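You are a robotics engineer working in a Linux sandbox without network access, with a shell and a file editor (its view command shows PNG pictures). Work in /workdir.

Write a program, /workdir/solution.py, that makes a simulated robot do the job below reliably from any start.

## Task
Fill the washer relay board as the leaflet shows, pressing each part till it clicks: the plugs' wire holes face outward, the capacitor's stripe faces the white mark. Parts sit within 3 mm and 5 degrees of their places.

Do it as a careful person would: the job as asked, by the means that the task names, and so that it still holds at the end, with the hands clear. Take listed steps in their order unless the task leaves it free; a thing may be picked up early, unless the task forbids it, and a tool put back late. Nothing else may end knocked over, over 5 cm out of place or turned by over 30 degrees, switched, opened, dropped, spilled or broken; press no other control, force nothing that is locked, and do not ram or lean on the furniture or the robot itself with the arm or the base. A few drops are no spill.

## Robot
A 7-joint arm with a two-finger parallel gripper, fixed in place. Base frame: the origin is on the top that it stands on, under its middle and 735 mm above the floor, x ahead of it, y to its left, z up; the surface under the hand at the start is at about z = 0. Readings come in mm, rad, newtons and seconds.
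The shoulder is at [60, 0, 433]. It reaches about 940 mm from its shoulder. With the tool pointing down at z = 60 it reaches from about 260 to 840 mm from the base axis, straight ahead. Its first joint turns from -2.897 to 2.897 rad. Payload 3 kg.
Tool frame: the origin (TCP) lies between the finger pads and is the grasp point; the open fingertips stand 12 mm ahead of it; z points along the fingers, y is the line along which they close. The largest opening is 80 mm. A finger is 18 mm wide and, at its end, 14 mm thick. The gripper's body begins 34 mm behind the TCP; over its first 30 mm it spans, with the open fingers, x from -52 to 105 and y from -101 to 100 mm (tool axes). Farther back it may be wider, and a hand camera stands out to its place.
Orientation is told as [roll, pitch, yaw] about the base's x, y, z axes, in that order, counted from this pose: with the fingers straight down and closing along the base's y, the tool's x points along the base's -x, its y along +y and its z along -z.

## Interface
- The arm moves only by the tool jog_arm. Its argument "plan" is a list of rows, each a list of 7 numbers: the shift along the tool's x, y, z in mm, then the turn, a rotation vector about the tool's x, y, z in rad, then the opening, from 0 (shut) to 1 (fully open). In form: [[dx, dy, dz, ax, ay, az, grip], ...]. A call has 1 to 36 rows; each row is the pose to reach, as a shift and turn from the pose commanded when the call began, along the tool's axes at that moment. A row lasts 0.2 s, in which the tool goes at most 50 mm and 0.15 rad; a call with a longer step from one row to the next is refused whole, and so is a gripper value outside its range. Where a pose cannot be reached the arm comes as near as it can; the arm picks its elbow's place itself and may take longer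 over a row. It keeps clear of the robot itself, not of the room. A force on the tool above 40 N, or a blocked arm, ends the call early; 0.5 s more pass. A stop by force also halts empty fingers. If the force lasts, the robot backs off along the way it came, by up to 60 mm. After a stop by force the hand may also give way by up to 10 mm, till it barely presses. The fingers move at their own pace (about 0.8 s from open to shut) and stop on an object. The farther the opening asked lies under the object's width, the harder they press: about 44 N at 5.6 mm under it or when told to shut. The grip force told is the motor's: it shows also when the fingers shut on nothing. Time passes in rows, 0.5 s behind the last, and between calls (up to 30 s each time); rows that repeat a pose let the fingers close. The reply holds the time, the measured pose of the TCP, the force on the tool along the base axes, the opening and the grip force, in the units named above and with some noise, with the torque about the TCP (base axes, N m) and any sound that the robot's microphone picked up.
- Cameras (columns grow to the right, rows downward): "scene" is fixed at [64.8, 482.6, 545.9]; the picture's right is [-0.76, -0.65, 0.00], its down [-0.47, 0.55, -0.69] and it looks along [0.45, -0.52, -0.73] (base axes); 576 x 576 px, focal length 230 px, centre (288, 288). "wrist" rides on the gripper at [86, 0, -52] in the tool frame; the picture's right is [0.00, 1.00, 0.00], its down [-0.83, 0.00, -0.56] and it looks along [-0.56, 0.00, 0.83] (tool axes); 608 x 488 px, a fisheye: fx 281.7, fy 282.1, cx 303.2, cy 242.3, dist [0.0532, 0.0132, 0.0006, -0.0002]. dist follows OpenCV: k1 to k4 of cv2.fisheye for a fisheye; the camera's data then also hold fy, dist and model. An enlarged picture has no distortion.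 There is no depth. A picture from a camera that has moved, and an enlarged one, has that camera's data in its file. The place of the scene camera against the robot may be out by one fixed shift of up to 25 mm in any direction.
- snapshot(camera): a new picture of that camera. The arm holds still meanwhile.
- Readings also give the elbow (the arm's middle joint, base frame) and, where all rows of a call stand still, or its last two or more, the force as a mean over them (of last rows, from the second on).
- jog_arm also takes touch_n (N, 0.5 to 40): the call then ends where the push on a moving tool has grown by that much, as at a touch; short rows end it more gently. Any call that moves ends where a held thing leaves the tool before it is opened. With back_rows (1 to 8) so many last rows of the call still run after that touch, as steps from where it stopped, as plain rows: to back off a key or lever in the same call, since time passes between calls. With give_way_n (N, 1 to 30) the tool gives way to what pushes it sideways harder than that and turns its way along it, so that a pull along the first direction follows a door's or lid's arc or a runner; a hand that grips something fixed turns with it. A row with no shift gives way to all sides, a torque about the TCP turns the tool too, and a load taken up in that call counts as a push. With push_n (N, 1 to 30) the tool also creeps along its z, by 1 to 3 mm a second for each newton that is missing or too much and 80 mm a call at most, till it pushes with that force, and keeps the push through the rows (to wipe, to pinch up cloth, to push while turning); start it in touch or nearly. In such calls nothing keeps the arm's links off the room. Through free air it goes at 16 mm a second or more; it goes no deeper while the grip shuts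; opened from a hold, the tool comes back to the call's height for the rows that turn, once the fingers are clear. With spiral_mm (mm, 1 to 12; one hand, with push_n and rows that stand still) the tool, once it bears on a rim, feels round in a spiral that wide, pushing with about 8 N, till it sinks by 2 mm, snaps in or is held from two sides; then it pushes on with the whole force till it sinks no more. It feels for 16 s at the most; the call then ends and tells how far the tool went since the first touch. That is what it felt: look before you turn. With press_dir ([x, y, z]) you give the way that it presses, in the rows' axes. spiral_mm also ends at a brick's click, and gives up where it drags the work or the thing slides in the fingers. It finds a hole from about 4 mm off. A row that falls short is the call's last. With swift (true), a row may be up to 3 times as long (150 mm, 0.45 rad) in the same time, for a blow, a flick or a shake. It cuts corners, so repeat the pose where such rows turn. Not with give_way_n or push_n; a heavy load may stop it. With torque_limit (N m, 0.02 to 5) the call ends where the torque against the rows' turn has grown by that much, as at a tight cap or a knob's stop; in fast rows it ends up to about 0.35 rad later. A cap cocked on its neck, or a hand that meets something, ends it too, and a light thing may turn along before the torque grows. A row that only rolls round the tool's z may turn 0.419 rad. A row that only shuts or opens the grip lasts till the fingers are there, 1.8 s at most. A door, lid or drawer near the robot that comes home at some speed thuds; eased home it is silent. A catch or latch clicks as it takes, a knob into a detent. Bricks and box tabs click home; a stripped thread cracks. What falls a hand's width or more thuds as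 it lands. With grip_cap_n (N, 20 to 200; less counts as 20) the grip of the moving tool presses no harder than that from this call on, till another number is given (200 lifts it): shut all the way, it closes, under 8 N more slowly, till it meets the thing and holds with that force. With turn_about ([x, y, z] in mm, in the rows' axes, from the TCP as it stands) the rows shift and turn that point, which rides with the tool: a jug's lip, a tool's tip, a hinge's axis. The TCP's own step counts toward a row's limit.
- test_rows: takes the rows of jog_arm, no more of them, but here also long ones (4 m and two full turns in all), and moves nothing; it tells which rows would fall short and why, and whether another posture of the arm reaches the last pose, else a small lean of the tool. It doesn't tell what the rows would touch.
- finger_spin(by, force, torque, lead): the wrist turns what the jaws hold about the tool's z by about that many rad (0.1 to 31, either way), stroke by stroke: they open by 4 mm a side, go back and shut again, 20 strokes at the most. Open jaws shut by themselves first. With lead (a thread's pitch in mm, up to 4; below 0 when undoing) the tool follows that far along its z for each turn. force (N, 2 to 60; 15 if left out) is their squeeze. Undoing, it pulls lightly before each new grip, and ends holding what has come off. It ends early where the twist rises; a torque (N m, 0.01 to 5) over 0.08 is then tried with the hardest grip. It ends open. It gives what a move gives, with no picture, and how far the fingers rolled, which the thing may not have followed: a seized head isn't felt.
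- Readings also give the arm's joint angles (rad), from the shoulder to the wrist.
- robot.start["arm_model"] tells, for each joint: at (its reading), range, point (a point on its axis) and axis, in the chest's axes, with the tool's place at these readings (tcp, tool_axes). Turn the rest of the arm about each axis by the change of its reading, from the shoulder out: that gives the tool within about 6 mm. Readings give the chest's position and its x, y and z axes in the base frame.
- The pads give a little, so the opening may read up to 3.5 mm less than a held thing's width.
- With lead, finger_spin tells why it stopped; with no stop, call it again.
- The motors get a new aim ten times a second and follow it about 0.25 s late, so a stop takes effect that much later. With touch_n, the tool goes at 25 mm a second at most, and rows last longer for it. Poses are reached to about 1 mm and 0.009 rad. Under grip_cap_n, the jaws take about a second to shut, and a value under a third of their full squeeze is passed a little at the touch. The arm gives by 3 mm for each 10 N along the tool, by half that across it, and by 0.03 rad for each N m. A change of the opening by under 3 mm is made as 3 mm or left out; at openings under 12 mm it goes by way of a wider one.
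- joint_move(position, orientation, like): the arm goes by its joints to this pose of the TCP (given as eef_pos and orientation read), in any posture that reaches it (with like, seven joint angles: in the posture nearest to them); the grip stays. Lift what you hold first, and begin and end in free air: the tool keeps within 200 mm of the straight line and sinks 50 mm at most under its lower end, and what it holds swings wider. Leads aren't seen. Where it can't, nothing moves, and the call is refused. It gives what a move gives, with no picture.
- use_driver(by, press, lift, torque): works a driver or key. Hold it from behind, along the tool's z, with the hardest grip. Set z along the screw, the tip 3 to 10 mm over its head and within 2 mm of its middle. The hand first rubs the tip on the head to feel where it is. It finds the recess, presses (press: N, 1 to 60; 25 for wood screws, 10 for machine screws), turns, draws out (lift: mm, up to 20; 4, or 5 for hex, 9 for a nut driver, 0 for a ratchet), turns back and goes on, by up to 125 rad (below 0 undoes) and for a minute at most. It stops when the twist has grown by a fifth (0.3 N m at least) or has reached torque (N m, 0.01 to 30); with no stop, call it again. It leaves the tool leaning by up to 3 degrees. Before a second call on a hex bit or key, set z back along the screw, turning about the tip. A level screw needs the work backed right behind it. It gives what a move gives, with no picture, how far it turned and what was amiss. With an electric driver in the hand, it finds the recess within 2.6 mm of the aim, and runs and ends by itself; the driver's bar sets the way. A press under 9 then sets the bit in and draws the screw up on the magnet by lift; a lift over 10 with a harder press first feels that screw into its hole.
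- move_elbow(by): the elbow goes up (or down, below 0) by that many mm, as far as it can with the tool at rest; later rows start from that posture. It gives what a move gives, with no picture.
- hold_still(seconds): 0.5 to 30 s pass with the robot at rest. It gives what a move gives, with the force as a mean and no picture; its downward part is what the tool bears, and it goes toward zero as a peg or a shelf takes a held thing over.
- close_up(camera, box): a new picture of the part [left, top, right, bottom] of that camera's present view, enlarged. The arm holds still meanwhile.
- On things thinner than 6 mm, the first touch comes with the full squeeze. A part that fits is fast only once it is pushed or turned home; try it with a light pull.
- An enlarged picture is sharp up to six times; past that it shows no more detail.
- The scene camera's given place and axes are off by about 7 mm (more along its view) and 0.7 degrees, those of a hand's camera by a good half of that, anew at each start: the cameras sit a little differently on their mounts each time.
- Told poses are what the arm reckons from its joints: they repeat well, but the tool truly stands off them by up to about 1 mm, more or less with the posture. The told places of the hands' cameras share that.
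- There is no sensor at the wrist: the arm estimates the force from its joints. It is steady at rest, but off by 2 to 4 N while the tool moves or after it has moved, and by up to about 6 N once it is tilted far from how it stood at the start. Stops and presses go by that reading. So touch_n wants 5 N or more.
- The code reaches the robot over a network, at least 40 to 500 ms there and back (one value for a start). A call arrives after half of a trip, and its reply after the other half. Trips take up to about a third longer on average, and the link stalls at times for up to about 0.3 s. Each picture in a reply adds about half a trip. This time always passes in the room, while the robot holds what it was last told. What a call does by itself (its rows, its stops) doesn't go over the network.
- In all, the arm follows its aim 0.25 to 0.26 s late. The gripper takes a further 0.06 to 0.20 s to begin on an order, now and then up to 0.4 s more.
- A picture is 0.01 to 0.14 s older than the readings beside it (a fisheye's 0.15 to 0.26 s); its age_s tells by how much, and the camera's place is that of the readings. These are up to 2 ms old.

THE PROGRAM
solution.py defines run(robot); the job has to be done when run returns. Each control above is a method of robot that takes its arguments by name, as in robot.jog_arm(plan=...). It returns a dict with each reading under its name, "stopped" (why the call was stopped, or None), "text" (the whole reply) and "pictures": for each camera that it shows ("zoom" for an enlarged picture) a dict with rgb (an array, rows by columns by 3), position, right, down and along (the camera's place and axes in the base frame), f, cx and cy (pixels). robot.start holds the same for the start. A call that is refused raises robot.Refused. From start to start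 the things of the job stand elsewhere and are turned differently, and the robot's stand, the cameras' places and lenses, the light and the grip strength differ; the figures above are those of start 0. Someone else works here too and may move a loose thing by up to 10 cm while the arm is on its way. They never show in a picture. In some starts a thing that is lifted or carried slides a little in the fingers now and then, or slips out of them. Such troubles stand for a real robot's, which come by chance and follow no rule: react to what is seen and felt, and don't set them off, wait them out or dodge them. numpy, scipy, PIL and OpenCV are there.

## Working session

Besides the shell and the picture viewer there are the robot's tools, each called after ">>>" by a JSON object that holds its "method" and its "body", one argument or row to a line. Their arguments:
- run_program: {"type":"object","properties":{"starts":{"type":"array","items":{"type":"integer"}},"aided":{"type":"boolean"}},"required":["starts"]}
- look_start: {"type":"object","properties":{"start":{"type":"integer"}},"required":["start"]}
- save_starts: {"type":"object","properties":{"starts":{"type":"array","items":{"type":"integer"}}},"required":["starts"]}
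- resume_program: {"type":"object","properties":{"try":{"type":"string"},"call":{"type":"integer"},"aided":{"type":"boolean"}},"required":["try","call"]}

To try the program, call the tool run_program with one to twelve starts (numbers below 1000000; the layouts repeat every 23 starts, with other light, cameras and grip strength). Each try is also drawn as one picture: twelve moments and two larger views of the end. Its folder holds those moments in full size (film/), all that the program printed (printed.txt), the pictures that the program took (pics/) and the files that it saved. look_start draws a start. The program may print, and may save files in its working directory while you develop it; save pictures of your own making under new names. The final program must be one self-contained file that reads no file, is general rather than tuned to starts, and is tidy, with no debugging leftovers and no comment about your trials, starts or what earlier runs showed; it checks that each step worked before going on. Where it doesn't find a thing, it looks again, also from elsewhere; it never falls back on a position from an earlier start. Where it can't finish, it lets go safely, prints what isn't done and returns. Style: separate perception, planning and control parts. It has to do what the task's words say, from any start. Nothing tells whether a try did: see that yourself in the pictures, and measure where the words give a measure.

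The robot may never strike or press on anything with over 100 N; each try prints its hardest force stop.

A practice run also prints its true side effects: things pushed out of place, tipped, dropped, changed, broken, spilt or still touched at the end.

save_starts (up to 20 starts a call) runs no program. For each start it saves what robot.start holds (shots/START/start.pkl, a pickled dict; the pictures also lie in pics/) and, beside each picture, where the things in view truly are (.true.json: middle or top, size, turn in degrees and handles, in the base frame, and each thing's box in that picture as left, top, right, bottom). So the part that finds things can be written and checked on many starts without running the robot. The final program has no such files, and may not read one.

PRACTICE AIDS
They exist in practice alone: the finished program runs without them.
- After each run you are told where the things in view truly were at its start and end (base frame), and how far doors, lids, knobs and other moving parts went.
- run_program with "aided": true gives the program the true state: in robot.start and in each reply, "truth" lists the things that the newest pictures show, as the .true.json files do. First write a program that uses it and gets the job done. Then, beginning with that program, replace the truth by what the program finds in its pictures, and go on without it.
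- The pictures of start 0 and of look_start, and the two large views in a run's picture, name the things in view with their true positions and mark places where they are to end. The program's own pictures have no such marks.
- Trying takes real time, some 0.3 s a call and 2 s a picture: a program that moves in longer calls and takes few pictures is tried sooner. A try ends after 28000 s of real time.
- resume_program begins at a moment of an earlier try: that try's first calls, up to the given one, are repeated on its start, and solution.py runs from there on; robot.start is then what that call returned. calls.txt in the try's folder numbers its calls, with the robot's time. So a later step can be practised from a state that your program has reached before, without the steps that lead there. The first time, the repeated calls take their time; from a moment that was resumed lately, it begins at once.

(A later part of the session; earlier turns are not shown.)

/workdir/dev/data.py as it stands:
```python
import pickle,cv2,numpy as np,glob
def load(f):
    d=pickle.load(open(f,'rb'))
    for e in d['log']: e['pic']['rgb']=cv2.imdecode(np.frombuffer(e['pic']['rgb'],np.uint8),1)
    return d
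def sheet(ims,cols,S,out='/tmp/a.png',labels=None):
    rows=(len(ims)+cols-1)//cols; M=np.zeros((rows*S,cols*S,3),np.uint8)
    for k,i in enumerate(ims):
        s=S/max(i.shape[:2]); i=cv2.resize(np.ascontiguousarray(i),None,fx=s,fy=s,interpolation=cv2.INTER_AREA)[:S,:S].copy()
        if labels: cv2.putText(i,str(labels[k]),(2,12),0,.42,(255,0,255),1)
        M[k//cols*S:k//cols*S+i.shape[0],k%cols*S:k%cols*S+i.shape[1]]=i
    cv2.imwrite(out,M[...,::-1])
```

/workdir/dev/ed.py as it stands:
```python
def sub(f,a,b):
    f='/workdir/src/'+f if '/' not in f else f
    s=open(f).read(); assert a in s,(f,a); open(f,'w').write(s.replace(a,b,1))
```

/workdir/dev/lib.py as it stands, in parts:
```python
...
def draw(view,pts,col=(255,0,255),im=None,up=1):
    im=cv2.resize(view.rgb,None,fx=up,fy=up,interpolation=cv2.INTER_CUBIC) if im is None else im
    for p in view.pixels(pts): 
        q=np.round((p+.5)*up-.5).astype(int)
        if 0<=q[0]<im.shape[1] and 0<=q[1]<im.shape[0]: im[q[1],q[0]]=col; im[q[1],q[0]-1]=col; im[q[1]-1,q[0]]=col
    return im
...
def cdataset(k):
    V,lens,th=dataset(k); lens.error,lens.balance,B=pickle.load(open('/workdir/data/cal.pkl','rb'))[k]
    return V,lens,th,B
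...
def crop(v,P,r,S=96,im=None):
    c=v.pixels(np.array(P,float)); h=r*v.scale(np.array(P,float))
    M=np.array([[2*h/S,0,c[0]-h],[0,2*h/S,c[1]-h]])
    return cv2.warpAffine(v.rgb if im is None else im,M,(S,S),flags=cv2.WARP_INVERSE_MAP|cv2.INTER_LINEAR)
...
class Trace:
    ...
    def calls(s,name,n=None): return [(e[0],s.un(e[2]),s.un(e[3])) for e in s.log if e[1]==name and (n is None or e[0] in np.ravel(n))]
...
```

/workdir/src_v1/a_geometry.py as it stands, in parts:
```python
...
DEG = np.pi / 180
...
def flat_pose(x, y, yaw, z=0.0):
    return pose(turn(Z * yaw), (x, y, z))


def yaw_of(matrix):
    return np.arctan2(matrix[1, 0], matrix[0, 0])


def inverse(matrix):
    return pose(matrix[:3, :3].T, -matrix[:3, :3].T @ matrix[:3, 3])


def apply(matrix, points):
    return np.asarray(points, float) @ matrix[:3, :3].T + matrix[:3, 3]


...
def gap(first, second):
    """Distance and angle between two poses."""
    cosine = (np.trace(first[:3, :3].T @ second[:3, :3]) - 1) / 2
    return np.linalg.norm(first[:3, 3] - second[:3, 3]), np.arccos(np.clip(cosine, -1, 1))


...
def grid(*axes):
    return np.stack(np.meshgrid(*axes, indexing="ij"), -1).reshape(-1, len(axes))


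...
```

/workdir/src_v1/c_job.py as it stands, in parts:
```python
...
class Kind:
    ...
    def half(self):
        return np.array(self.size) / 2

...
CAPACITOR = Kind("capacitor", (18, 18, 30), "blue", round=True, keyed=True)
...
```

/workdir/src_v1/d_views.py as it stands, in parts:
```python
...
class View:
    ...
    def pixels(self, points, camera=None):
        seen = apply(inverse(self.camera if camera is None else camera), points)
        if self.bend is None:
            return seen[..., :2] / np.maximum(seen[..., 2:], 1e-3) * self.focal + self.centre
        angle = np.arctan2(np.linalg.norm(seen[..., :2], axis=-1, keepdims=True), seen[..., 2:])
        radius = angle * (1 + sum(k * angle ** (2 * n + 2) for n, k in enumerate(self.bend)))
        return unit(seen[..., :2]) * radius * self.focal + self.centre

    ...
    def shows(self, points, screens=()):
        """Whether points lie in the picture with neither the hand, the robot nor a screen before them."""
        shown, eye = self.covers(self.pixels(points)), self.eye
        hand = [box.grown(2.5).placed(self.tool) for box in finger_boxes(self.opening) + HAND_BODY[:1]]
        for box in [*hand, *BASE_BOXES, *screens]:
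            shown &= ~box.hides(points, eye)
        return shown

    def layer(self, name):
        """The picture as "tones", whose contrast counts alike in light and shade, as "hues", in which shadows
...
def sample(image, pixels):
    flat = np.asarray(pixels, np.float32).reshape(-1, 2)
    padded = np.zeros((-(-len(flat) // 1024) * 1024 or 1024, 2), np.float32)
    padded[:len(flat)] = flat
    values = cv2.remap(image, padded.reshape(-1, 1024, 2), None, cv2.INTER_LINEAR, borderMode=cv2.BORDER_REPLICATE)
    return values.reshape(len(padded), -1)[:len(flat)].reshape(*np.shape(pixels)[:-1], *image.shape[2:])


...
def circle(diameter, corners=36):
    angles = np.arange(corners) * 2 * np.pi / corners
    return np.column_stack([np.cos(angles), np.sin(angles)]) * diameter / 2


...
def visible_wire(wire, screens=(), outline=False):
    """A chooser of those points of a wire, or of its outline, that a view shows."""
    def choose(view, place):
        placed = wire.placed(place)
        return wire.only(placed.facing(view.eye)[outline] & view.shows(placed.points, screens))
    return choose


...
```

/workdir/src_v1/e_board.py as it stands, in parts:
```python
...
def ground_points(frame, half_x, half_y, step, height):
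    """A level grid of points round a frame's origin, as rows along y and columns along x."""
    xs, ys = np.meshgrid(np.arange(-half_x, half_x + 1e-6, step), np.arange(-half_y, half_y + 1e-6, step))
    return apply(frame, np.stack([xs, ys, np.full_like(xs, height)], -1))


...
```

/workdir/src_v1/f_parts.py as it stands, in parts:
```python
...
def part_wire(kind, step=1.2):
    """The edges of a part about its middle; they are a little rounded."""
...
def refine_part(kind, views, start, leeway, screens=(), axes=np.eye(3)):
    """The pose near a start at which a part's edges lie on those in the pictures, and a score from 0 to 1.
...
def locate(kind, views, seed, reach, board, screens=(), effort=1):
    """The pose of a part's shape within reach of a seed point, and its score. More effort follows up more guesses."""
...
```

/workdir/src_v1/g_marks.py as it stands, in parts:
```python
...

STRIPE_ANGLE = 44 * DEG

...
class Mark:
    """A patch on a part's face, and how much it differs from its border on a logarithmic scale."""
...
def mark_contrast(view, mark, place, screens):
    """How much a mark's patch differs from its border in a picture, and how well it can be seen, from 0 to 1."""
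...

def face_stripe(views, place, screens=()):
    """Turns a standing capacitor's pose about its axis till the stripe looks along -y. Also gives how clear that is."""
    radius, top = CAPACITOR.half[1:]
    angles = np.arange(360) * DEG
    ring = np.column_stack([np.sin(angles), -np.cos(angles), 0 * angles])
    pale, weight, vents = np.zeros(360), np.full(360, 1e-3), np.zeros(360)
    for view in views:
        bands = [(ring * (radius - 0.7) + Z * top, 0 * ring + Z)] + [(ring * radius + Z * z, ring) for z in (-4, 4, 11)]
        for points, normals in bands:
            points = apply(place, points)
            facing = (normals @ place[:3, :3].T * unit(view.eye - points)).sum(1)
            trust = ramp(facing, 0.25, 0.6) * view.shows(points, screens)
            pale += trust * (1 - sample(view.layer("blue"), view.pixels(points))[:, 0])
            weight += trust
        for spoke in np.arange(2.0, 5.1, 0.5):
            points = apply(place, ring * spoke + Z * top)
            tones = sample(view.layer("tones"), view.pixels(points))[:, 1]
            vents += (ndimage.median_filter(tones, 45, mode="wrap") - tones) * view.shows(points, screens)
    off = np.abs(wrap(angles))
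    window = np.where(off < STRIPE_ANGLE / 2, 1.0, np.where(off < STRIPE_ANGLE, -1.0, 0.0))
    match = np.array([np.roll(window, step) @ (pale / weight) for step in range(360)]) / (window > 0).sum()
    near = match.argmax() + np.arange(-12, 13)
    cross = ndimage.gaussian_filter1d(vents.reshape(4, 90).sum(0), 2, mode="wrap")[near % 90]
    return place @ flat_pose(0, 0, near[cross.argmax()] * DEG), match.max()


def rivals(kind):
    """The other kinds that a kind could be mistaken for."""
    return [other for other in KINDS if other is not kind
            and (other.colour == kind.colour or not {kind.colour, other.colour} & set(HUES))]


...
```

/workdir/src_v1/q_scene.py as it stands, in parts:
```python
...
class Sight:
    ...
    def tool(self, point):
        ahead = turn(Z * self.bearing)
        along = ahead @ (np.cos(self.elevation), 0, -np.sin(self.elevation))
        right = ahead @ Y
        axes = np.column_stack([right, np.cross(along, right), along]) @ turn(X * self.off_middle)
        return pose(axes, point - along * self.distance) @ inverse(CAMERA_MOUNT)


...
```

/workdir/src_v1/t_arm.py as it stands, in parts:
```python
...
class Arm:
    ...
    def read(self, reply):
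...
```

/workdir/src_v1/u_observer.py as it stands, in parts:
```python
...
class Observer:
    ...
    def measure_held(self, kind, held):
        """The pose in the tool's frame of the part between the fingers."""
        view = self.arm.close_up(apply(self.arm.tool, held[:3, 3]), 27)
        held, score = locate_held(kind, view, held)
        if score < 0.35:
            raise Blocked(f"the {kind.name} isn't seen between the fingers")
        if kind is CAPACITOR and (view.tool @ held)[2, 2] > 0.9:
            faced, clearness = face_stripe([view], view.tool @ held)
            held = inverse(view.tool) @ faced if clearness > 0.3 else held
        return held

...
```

View /workdir/runs/016_start120/film.png

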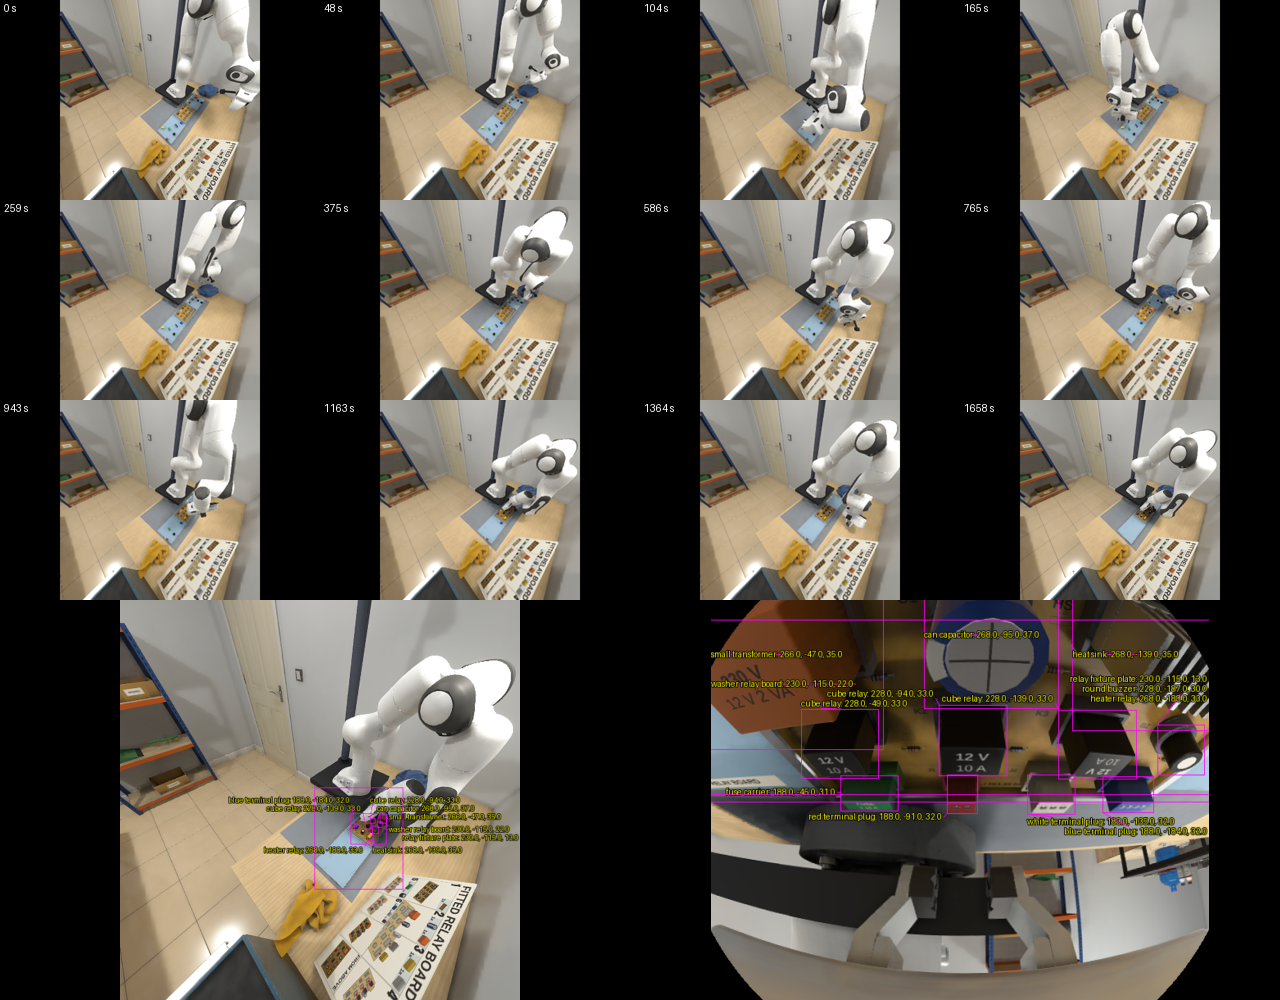

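```bash
cd /workdir && grep -E "face_stripe|capacitor" runs/016_start133/printed.txt | tail -9 | cut -c1-170;  sed -n '/^299 plan/,/^328 seat/p' runs/016_start120/printed.txt | cut -c1-190; cat > /tmp/t.py <<'E'
exec(open('/workdir/dev/lib.py').read())
ims=[]
for r in ('016_start120','016_start133'):
    tr=Trace(r); C=tr.calls('face_stripe')
    for n,a,res in C[-2:]:
        v=a[0][-1]; T=res[0]; ims.append(crop(v,T[:3,3],24,330,draw(v,apply(T,[(0,-r,15) for r in np.arange(0,14,.3)]))))
    n,a,res=tr.calls('fit_board')[4]; v=a[0]; B=res[0]
    ims.append(crop(v,apply(B,(-20,38,24)),30,330,draw(v,apply(B,[(-20,38-r,27) for r in np.arange(0,8,.3)]))))
sheet(ims,3,330)
E
python3 /tmp/t.py
```

```text
161 face_stripe 0.91 turned 90 yaw -42 
169 face_stripe 0.90 turned 47 yaw -41 
169 read_part capacitor v[169] 0.86 (23.7 398.1 15.0) tilt 0 yaw -41.2 | true can capac d(-0.3 0.1 0.0) tilt 0 yaw -42.0 
175 face_stripe 0.87 turned 43 yaw -42 
175 read_part capacitor v[169, 175] 0.85 SURE (24.1 397.8 15.0) tilt 0 yaw -41.6 | true can capac d(0.1 -0.2 -0.0) tilt 0 yaw -42.0 
175 plan_move == C1 capacitor FIT tilt 0>0 open 32 to (268 405 42) 
179 relocate capacitor 0.89 d(-0.3 -0.1 -0.0) 0.0 
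186 locate_held capacitor 0.72 d(0.1 0.0 0.1)(0.0 -0.2 -0.0) | true can capac d(0.5 -0.5 -0.4) tilt 0 yaw -90.0 
186 face_stripe 0.42 turned 90 yaw -0 
299 plan_move == C1 capacitor FIT tilt 0>0 open 32 to (268 -96 42) 
304 relocate capacitor 0.78 d(-0.6 0.4 0.0) 0.0 
312 locate_held capacitor 0.66 d(-0.1 -0.0 -0.2)(-0.0 -0.0 0.0) | true can capac d(-1.2 -0.2 -0.3) tilt 0 yaw -90.0 
312 face_stripe 0.69 turned 90 yaw -0 
313 fit_board 0.71 (-0.1 -0.2 0.3)(0.1 -0.3 0.0) 
316     jog_arm {'touch_n': 8.0} [267.5, -95.8, 43.1] F [-1.2, 0.6, 3.3] w 17.9 ow 10: the force on the tool changed by as much as was asked  
317     jog_arm {'touch_n': 29.0} [267.9, -95.3, 41.4] F [-0.4, 1.6, 0.4] w 17.9 ow 12: the force on the tool changed by as much as was asked  
318     jog_arm {'touch_n': 37.0} [268.3, -95.5, 40.6] F [-1.0, -2.3, 15.9] w 17.9 ow 12: the force on the tool changed by as much as was asked  
318 press -1.6 off (0.6 0.1)
324     jog_arm {'touch_n': 37.0} [268.3, -95.7, 64.4] F [-0.3, 0.2, 1.3] w 0.0 ow 23: the force on the tool changed by as much as was asked  
328 seating_error 0.2 0.5 | true can capac d(0.0 -0.8 0.0) tilt 0 yaw -178.0
```

View /tmp/a.png

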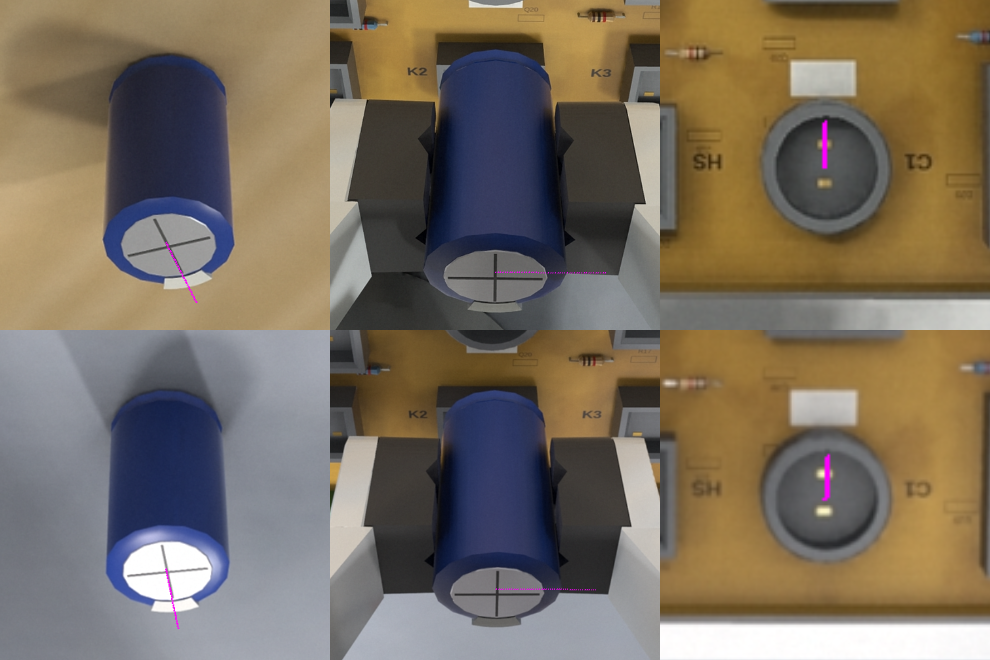

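```bash
cd /workdir && cat > /tmp/t.py <<'E'
exec(open('/workdir/dev/lib.py').read())
ims=[]
for r in ('016_start120','016_start133'):
    tr=Trace(r); C=tr.calls('face_stripe')
    n,a,res=C[-2]; T=res[0]; n2,a2,res2=C[-1]
    for v,T in [(v,T) for v in a[0]]+[(a2[0][0],res2[0]@flat_pose(0,0,-90*DEG))]:
        g=ground_points(T,12,12,.1,14.8); im=sample(v.rgb,v.pixels(g)).copy()
        for R in (8,9,10): 
            for t in np.arange(0,360,10)*DEG: cv2.circle(im,(int(120+R*10*np.cos(t)),int(120+R*10*np.sin(t))),0,(255,0,255))
        ims.append(im)
sheet(ims,4,300)
E
python3 /tmp/t.py
```

```text
(no output)
```

View /tmp/a.png

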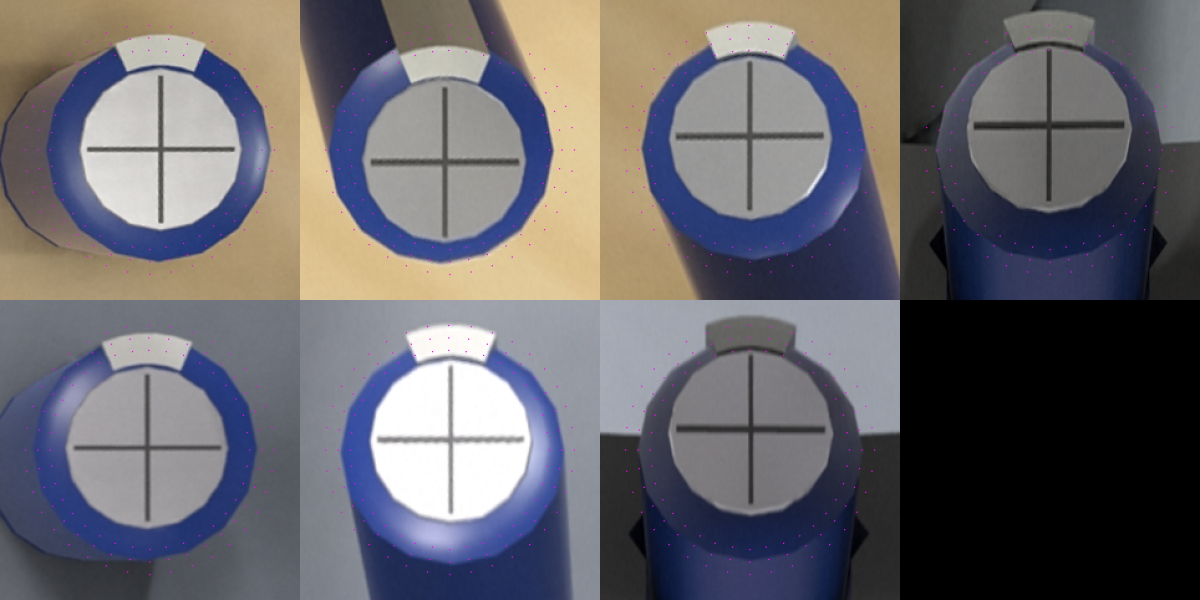

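```bash
cd /workdir && python3 - <<'E'
exec(open('dev/ed.py').read())
s=open('src/g_marks.py').read()
a=s.index('def face_stripe('); b=s.index('def rivals(')
s=s[:a]+'''def align_vents(views, place):
    """Turns a standing capacitor's pose by the least that puts its axes along the cross on its top."""
    top = ground_points(place, 5.2, 5.2, 0.2, CAN_TOP)
    fourfold = 0j
    for view in views:
        tones = cv2.GaussianBlur(sample(view.layer("tones"), view.pixels(top))[..., 1], (0, 0), 1.5)
        down, across = np.gradient(tones)
        slopes = (across + 1j * down)[(np.linalg.norm(top - top.mean((0, 1)), axis=-1) < 4.8) & view.shows(top)]
        fourfold += np.sum(slopes ** 4 / (np.abs(slopes) ** 2 + 1e-9))
    return place @ flat_pose(0, 0, np.angle(fourfold) / 4)


def face_stripe(views, place, screens=()):
    """Turns a standing capacitor's pose about its axis till the stripe looks along -y. Also gives how clear that is."""
    def arc(radii, angles, heights):
        radius, angle, height = grid(radii, np.array(angles) * DEG, heights).T
        return np.column_stack([radius * np.sin(angle), -radius * np.cos(angle), height])

    within, beside = np.arange(-14, 15, 4), (-44, -39, -34, 34, 39, 44)
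    marks = [Mark(arc((7.4, 7.9, 8.4), within, [CAN_TOP]), arc((7.6, 8.2), beside, [CAN_TOP - 0.8]), Z, 0.7),
             Mark(arc([9], within, (0, 5, 10)), arc([9], beside, (0, 5, 10)), -Y, 0.5)]
    poses = [align_vents(views, place) @ flat_pose(0, 0, quarter * np.pi / 2) for quarter in range(4)]
    merits = np.zeros(4)
    for (index, option), view, mark in itertools.product(enumerate(poses), views, marks):
        contrast, clearness = mark_contrast(view, mark, option, screens)
        blue = sample(view.layer("blue"), view.pixels(apply(option, mark.inside))).mean()
        merits[index] += clearness * (min(contrast / mark.contrast, 1) * (1 - blue) - 0.45)
    return poses[merits.argmax()], np.diff(np.sort(merits))[-1]


'''+s[b:]
s=s.replace('STRIPE_ANGLE = 44 * DEG','CAN_TOP = CAPACITOR.half[2] + 0.7')
open('src/g_marks.py','w').write(s)
sub('u_observer.py','''            faced, clearness = face_stripe([view], view.tool @ held)
            held = inverse(view.tool) @ faced if clearness > 0.3 else held
''','''            held = inverse(view.tool) @ align_vents([view], view.tool @ held)
''')
E
cat > /tmp/t.py <<'E'
exec(open('/workdir/dev/lib.py').read())
for r in ('016_start120','016_start133'):
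    tr=Trace(r); C=tr.calls('face_stripe')
    for n,a,res in C:
        T,c=face_stripe(a[0],a[1]); print(n,len(a[0]),round(yaw_of(T)/DEG,1),round(c,2),[(round(yaw_of(x)/DEG,1),round(y,2)) for x,y in (face_stripe([v],a[1]) for v in a[0])])
for k in range(23):
    V,lens,th,B=cdataset(k); t=[t for t in th if t['name']=='can capacitor'][0]
    if t['tilt']==0:
        vs=V['near:can capacitor']; T,sc=locate(CAPACITOR,vs,np.array(t['centre'],float),3,B); T,c=face_stripe(vs,T); print(k,t['yaw'],round(yaw_of(T)/DEG,1),round(c,2))
E
python3 /tmp/t.py; grep -E "^(28|29)[0-9] " runs/016_start120/printed.txt | cut -c1-150
```

```text
282 1 -129.8 1.0 [(np.float64(-129.8), np.float64(1.0))]
290 1 -130.9 0.42 [(np.float64(-130.9), np.float64(0.42))]
293 2 -131.0 1.8 [(np.float64(-131.0), np.float64(0.62)), (np.float64(-130.9), np.float64(0.84))]
299 3 -130.7 2.23 [(np.float64(-130.7), np.float64(0.74)), (np.float64(-130.7), np.float64(0.49)), (np.float64(-130.7), np.float64(0.73))]
312 1 -90.7 0.28 [(np.float64(-90.7), np.float64(0.28))]
161 1 -42.0 1.0 [(np.float64(-42.0), np.float64(1.0))]
169 1 -41.4 1.0 [(np.float64(-41.4), np.float64(1.0))]
175 2 -41.8 1.76 [(np.float64(-41.8), np.float64(0.93)), (np.float64(-41.8), np.float64(0.76))]
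186 1 -90.1 0.28 [(np.float64(-90.1), np.float64(0.28))]
282 locate_held capacitor 0.81 d(-0.4 0.0 -0.7)(0.0 -0.3 0.0) | true can capac d(-0.1 -1.1 -1.1) tilt 13 yaw -130.0 
282 face_stripe 0.85 turned 85 yaw -130 
290 face_stripe 0.89 turned 135 yaw -131 
290 read_part capacitor v[290] 0.76 (436.1 -105.5 15.0) tilt 0 yaw -131.1 | true can capac d(0.1 -1.5 0.0) tilt 0 yaw -131.0 
293 face_stripe 0.51 turned 138 yaw -135 
293 read_part capacitor v[290, 293] 0.57 (437.2 -104.8 15.0) tilt 0 yaw -134.7 | true can capac d(1.2 -0.8 -0.0) tilt 0 yaw -131.0 
299 face_stripe 0.57 turned 137 yaw -131 
299 read_part capacitor v[290, 293, 299] 0.68 SURE (436.6 -105.0 15.0) tilt 0 yaw -130.8 | true can capac d(0.6 -1.0 0.0) tilt 0 yaw -131.0 
299 plan_move == C1 capacitor FIT tilt 0>0 open 32 to (268 -96 42) 
```

```bash
cd /workdir && f=runs/016_start120/printed.txt; ls runs/016_start120/pics/*.png | wc -l; ls runs/016_start133/pics/*.png | wc -l; awk '{print $4}' runs/016_start120/calls.txt | sort | uniq -c; grep -oE "\[[0-9]+s\]" $f | tr -d '[]s' | awk '{s+=$1} END{print s, NR}'; sed -n '/^407 plan/,/^495 seat/p;/^525 plan/,/^548 seat/p;/^714 plan/,/^807 plan/p' $f | cut -c1-175; sed -n '1,12p' $f | cut -c1-400; grep -c read_part $f
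```

```text
197
157
    190 close_up
    157 hold_still
    301 jog_arm
    403 joint_move
      5 snapshot
81 16
407 plan_move == HS heat sink SET tilt -27>-27 open 30 to (441 18 17) 
413 relocate heat sink 0.55 d(-0.4 0.2 0.0) 2.0 
417     REFUSED joint_move it found no way there; nothing moved (0.42 0.78 -0.15 2.50 -2.46 -0.41 -0.37) > (0.01 0.65 0.19 2.51 -1.67 -0.03 -1.12) (357 191 62)
423 locate_held heat sink 0.50 d(-0.0 -0.0 -0.1)(-0.0 0.3 -0.0) | true heat sink d(1.0 -1.4 1.1) tilt 1 yaw -31.0 
425     jog_arm {'touch_n': 6} [440.4, 18.3, 17.6] F [0.8, 2.7, -0.7] w 16.1 row 6: the force on the tool changed by as much as was asked  
434 read_part heat sink v[434] 0.77 (440.4 19.7 13.0) tilt 0 yaw -31.0 | true heat sink d(0.4 0.7 0.0) tilt 0 yaw -31.0 
440 read_part heat sink v[434, 440] 0.62 (440.0 18.6 13.0) tilt 0 yaw 148.7 | true heat sink d(0.0 -0.4 0.0) tilt 0 yaw -31.0 [5s]
444 read_part heat sink v[434, 440, 444] 0.66 SURE (439.9 18.7 13.0) tilt 0 yaw 148.6 | true heat sink d(-0.1 -0.3 0.0) tilt 0 yaw -31.0 
444 plan_move == HS heat sink FIT tilt 0>0 open 42 to (268 -140 46) 
448 relocate heat sink 0.68 d(0.5 0.9 0.0) 0.3 
455 locate_held heat sink 0.32 d(0.1 0.5 0.1)(0.2 0.3 0.1) | true heat sink d(0.8 0.1 0.6) tilt 0 yaw -90.0 
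HS: the heat sink isn't seen between the fingers
458 locate_held heat sink 0.46 d(0.0 0.3 -0.0)(0.1 0.2 0.1) | true heat sink d(0.8 0.0 0.1) tilt 0 yaw -90.0 
460     jog_arm {'touch_n': 6} [439.9, -101.5, 24.1] F [-0.1, 1.8, -0.1] w 27.3 row 6: the force on the tool changed by as much as was asked  
467 read_part heat sink v[467] 0.89 (439.1 -102.0 13.0) tilt 0 yaw -90.4 | true heat sink d(0.1 -1.0 0.0) tilt 0 yaw -90.0 
473 read_part heat sink v[467, 473] 0.62 SURE (439.4 -102.1 13.0) tilt 0 yaw 90.5 | true heat sink d(0.4 -1.1 0.0) tilt 0 yaw -90.0 
473 plan_move == HS heat sink FIT tilt 0>0 open 30 to (268 -140 42) 
477 relocate heat sink 0.83 d(-0.2 1.3 0.0) 1.3 
485 locate_held heat sink 0.67 d(-0.0 0.2 -0.1)(-0.0 0.5 0.2) | true heat sink d(-0.3 -1.0 0.1) tilt 0 yaw 90.0 
486 fit_board 0.73 (-0.3 0.9 0.2)(-0.0 -0.1 0.0) 
489     jog_arm {'touch_n': 8.0} [268.7, -139.7, 42.9] F [0.1, 1.1, -0.1] w 16.1 ow 10: the force on the tool changed by as much as was asked  
490     jog_arm {'touch_n': 29.0} [268.6, -140.2, 41.6] F [-0.2, 0.1, 2.3] w 16.1 ow 12: the force on the tool changed by as much as was asked snap 
490 press -0.2 off (0.1 -0.6)
495 seating_error 0.2 0.4 | true heat sink d(-0.3 -0.8 -0.0) tilt 0 yaw 90.0
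525 plan_move == K1 cube relay FIT tilt 0>0 open 33 to (228 -50 42) 
529 relocate cube relay 0.97 d(0.6 -0.4 0.0) 0.9 
538 locate_held cube relay 0.75 d(-3.7 -0.0 2.5)(0.0 4.5 -0.0) | true cube rela d(-3.4 -0.4 -1.2) tilt 0 yaw -90.0 
539 fit_board 0.69 (-0.4 0.2 0.6)(0.1 -0.4 0.1) 
542     jog_arm {'touch_n': 8.0} [232.6, -48.8, 47.4] F [0.5, 0.8, -0.3] w 18.5 row 8: the force on the tool changed by as much as was asked  
543     jog_arm {'push_n': 28} [228.8, -48.6, 40.6] F [0.6, -0.4, 0.8] w 18.5 in row 4: it sank and bears again, or is held from two sides snap [-3.8, 0.0, -6.6]
543 press -3.7 off (-4.1 0.3)
548 seating_error 0.1 0.4 | true cube rela d(0.3 -0.5 0.5) tilt 0 yaw -91.0
714 plan_move == BZ buzzer SET tilt -27>-27 open 30 to (440 -42 17) [3s]
718 relocate buzzer 0.79 d(-1.0 0.1 -0.0) 0.0 
730 locate_held buzzer 0.74 d(-0.0 0.0 -0.0)(0.0 0.2 -0.0) | true round buz d(-1.3 -0.6 0.1) tilt 1 yaw 61.0 
732     jog_arm {'touch_n': 6} [440.4, -41.6, 16.6] F [0.1, 2.9, 0.2] w 14.3 row 6: the force on the tool changed by as much as was asked  
741 read_part buzzer v[741] 0.79 (441.7 -41.7 8.0) tilt 0 yaw -0.0 | true round buz d(0.7 -0.7 0.0) tilt 0 yaw 61.0 
745 read_part buzzer v[741, 745] 0.86 SURE (441.9 -41.6 8.0) tilt 0 yaw 0.5 | true round buz d(0.9 -0.6 -0.0) tilt 0 yaw 61.0 
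745 plan_move == BZ buzzer FIT tilt 0>0 open 30 to (227 -188 42) 
749 relocate buzzer 0.87 d(-0.4 -0.8 0.0) 0.0 
757 locate_held buzzer 0.74 d(0.3 -0.0 -0.9)(0.0 8.8 -0.0) | true round buz d(-0.7 -0.3 0.5) tilt 0 yaw 0.0 
758 fit_board 0.77 (-0.4 0.8 0.0)(0.1 -0.1 0.0) 
761     jog_arm {'touch_n': 8.0} [229.8, -187.8, 43.2] F [0.8, 1.3, 1.7] w 14.0 ow 11: the force on the tool changed by as much as was asked  
762     jog_arm {'touch_n': 29.0} [229.3, -187.6, 40.3] F [1.1, 2.1, 2.9] w 14.0 ow 12: the force on the tool changed by as much as was asked snap 
762 press -0.8 off (-0.3 -0.5)
767 seating_error -0.5 0.1 | true round buz d(-0.6 -0.5 0.0) tilt 0 yaw 0.0
776 scan blue p:0.55(309 245)
779 read_part blue plug v[779] 0.55 (300.7 248.0 6.4) tilt 80 yaw -156.5 | true white ter d(109.7 10.0 -0.6) tilt 90 yaw 101.0 
784 read_part blue plug 0.32 [7s]
784 read_part blue plug 0.12 
791 read_part blue plug 0.30 [7s]
791 read_part blue plug 0.24 
798 scan blue p:0.91(267 -244)
801 read_part blue plug v[801] 0.89 (267.8 -243.9 15.9) tilt 90 yaw -10.0 | true blue term d(-0.2 -0.9 -0.1) tilt 90 yaw 170.0 
807 read_part blue plug v[801, 807] 0.88 SURE (267.4 -243.8 16.0) tilt 90 yaw 169.3 | true blue term d(-0.6 -0.8 0.0) tilt 90 yaw 170.0 
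807 plan_move == J3 blue plug SET tilt 0>0 open 37 to (440 -102 14) 
5 fit_board 0.66 (-0.4 0.4 0.4)(0.0 0.2 1.5) 
11 find_leaflet (390.5 -465.4 0.0) tilt 0 yaw -97.5 
17 fit_board 0.71 (6.7 5.6 0.0)(0.3 -0.7 0.2) 
21 fit_board 0.73 (6.0 1.4 -0.7)(-0.4 -0.5 0.3) 
25 fit_board 0.72 (4.1 6.9 -0.2)(0.6 -0.4 0.3) 
31 fit_board 0.70 (1.1 1.7 0.9)(-0.0 0.2 -0.0) 
31 calibrate (-0.522 1.249 0.609 -0.002 -0.008 -0.003) (229.9 -115.5 0.0) tilt 0 yaw -90.4 worst 0.28 
31 find_leaflet (395.2 -472.6 0.0) tilt 0 yaw -97.4 
46 scan transf:0.89(214 173) heat s:0.88(199 109) cube r:0.56(202 113) buzzer:0.63(203 110) buzzer:0.79(198 44) cube r:0.80(256 137) buzzer:0.59(255 134) white :0.67(256 136) cube r:0.85(301 135) buzzer:0.61(301 133) white :0.89(301 135) white :0.57(163 75) capaci:0.59(166 327) blue p:0.64(166 324) white :0.84(192 237) white :0.81(192 237) cube r:0.60(165 155) white :0.70(163 156) cube r:0.61(172 
59 scan transf:0.89(214 173) heat s:0.88(199 109) cube r:0.56(202 113) buzzer:0.63(203 110) buzzer:0.79(198 44) cube r:0.80(256 137) buzzer:0.59(255 134) white :0.67(256 136) cube r:0.85(301 135) buzzer:0.61(301 133) white :0.89(301 135) white :0.57(163 75) capaci:0.59(166 327) blue p:0.64(166 324) white :0.84(192 237) white :0.81(192 237) cube r:0.60(165 155) white :0.70(163 156) cube r:0.61(172 
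62 read_part fuse carrier v[62] 0.89 (221.4 -368.0 14.6) tilt 90 yaw 154.9 | true fuse carr d(-0.6 -1.0 -0.4) tilt 90 yaw -25.0 
66 read_part fuse carrier v[62, 66] 0.93 SURE (221.6 -368.2 14.9) tilt 90 yaw 154.6 | true fuse carr d(-0.4 -1.2 -0.1) tilt 90 yaw -25.0 
92
```

```bash
cd /workdir && cat > /tmp/t.py <<'E'
exec(open('/workdir/dev/lib.py').read())
ims=[];lab=[]
for r in ('016_start120','016_start133'):
    tr=Trace(r)
    for n,(k,v,H),(H2,sc) in tr.calls('locate_held'):
        d,a=gap(H,H2)
        if d>1 or a>2*DEG or sc<.55:
            s0=refine_part(k,[v],v.tool@H,(0.5,0.3,0.5,0.01,0.03,0.01),axes=v.tool[:3,:3])[1]
            im=draw(v,apply(v.tool@H,visible_wire(part_wire(k))(v,v.tool@H).points),(0,255,0)); im=draw(v,apply(v.tool@H2,visible_wire(part_wire(k))(v,v.tool@H2).points),im=im)
            ims.append(crop(v,apply(v.tool,H[:3,3]),22,330,np.uint8(255*(im/255.)**.7))); lab.append(f'{n} {s0:.2f}>{sc:.2f} {d:.1f} {a/DEG:.0f}')
sheet(ims,4,330,labels=lab); print(lab)
E
python3 /tmp/t.py; grep -h locate_held runs/016_*/printed.txt | awk '{print}' | sed -E 's/locate_held//; s/true [a-z ]{9}//' | cut -c1-110 | grep -vE "d\(-?0\.[0-3] -?0\.[0-3] -?0\.[0-3]\)\("
```

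```text
['423 0.50>0.50 0.2 0', '455 0.32>0.32 0.5 0', '458 0.46>0.46 0.3 0', '538 0.58>0.75 4.5 5', '757 0.66>0.74 0.9 9', '465 0.64>0.98 7.7 16', '489 0.51>0.64 5.4 29', '684 0.64>0.69 1.0 2']
282  capacitor 0.81 d(-0.4 0.0 -0.7)(0.0 -0.3 0.0) |  d(-0.1 -1.1 -1.1) tilt 13 yaw -130.0 
455  heat sink 0.32 d(0.1 0.5 0.1)(0.2 0.3 0.1) |  d(0.8 0.1 0.6) tilt 0 yaw -90.0 
538  cube relay 0.75 d(-3.7 -0.0 2.5)(0.0 4.5 -0.0) |  d(-3.4 -0.4 -1.2) tilt 0 yaw -90.0 
757  buzzer 0.74 d(0.3 -0.0 -0.9)(0.0 8.8 -0.0) |  d(-0.7 -0.3 0.5) tilt 0 yaw 0.0 
306  cube relay 0.91 d(-0.7 -0.0 -0.5)(0.0 1.5 -0.0) |  d(0.3 0.2 0.4) tilt 0 yaw 90.0 
465  buzzer 0.98 d(-4.4 -0.0 6.3)(-0.0 16.1 -0.0) |  d(2.2 -0.6 -6.6) tilt 19 yaw -123.0 
489  buzzer 0.64 d(-0.5 0.0 5.4)(-0.0 28.8 0.0) |  d(0.3 0.2 -5.4) tilt 0 yaw -31.0 
586  blue plug 0.81 d(0.3 -0.0 0.4)(-0.0 -0.4 0.0) |  d(-0.4 0.1 1.0) tilt 13 yaw -113.0 
684  red plug 0.69 d(-0.8 0.0 0.6)(-0.0 2.1 0.0) |  d(0.4 0.3 -0.4) tilt 90 yaw -56.0 
```

View /tmp/a.png

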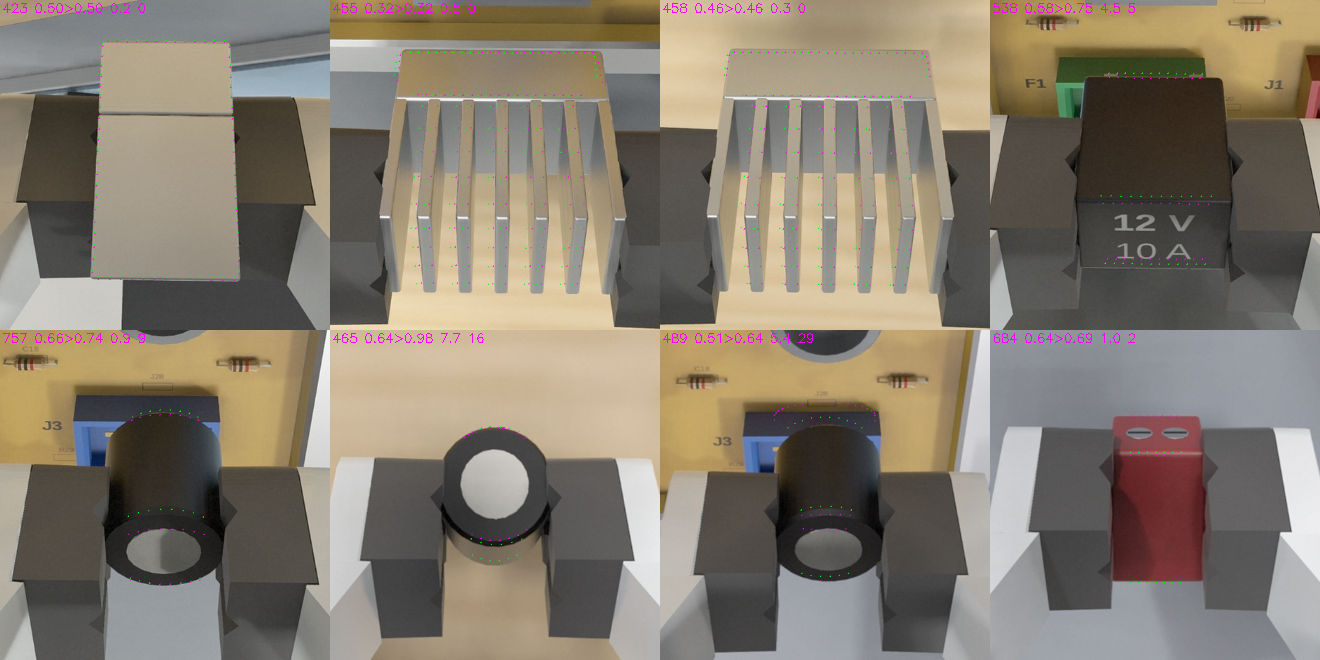

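```bash
cd /workdir && wc -l src/*.py && cat build.sh
```

```text
   132 src/a_geometry.py
   109 src/b_robot.py
    72 src/c_job.py
   269 src/d_views.py
   122 src/e_board.py
   231 src/f_parts.py
   149 src/g_marks.py
    49 src/h_spots.py
   105 src/i_clutter.py
   192 src/p_motion.py
   174 src/q_scene.py
   284 src/r_moves.py
   111 src/t_arm.py
   219 src/u_observer.py
   180 src/v_hand.py
    57 src/w_job.py
  2455 total
#!/bin/bash
# build.sh [dev] : concatenates src into solution.py (with dev: plus tracing)
cd /workdir; cat src/*.py > solution.py
if [ "$1" = dev ]; then cat dev/trace.py $2 >> solution.py; fi
python3 -c "import ast;ast.parse(open('solution.py').read())"; wc -l solution.py
```

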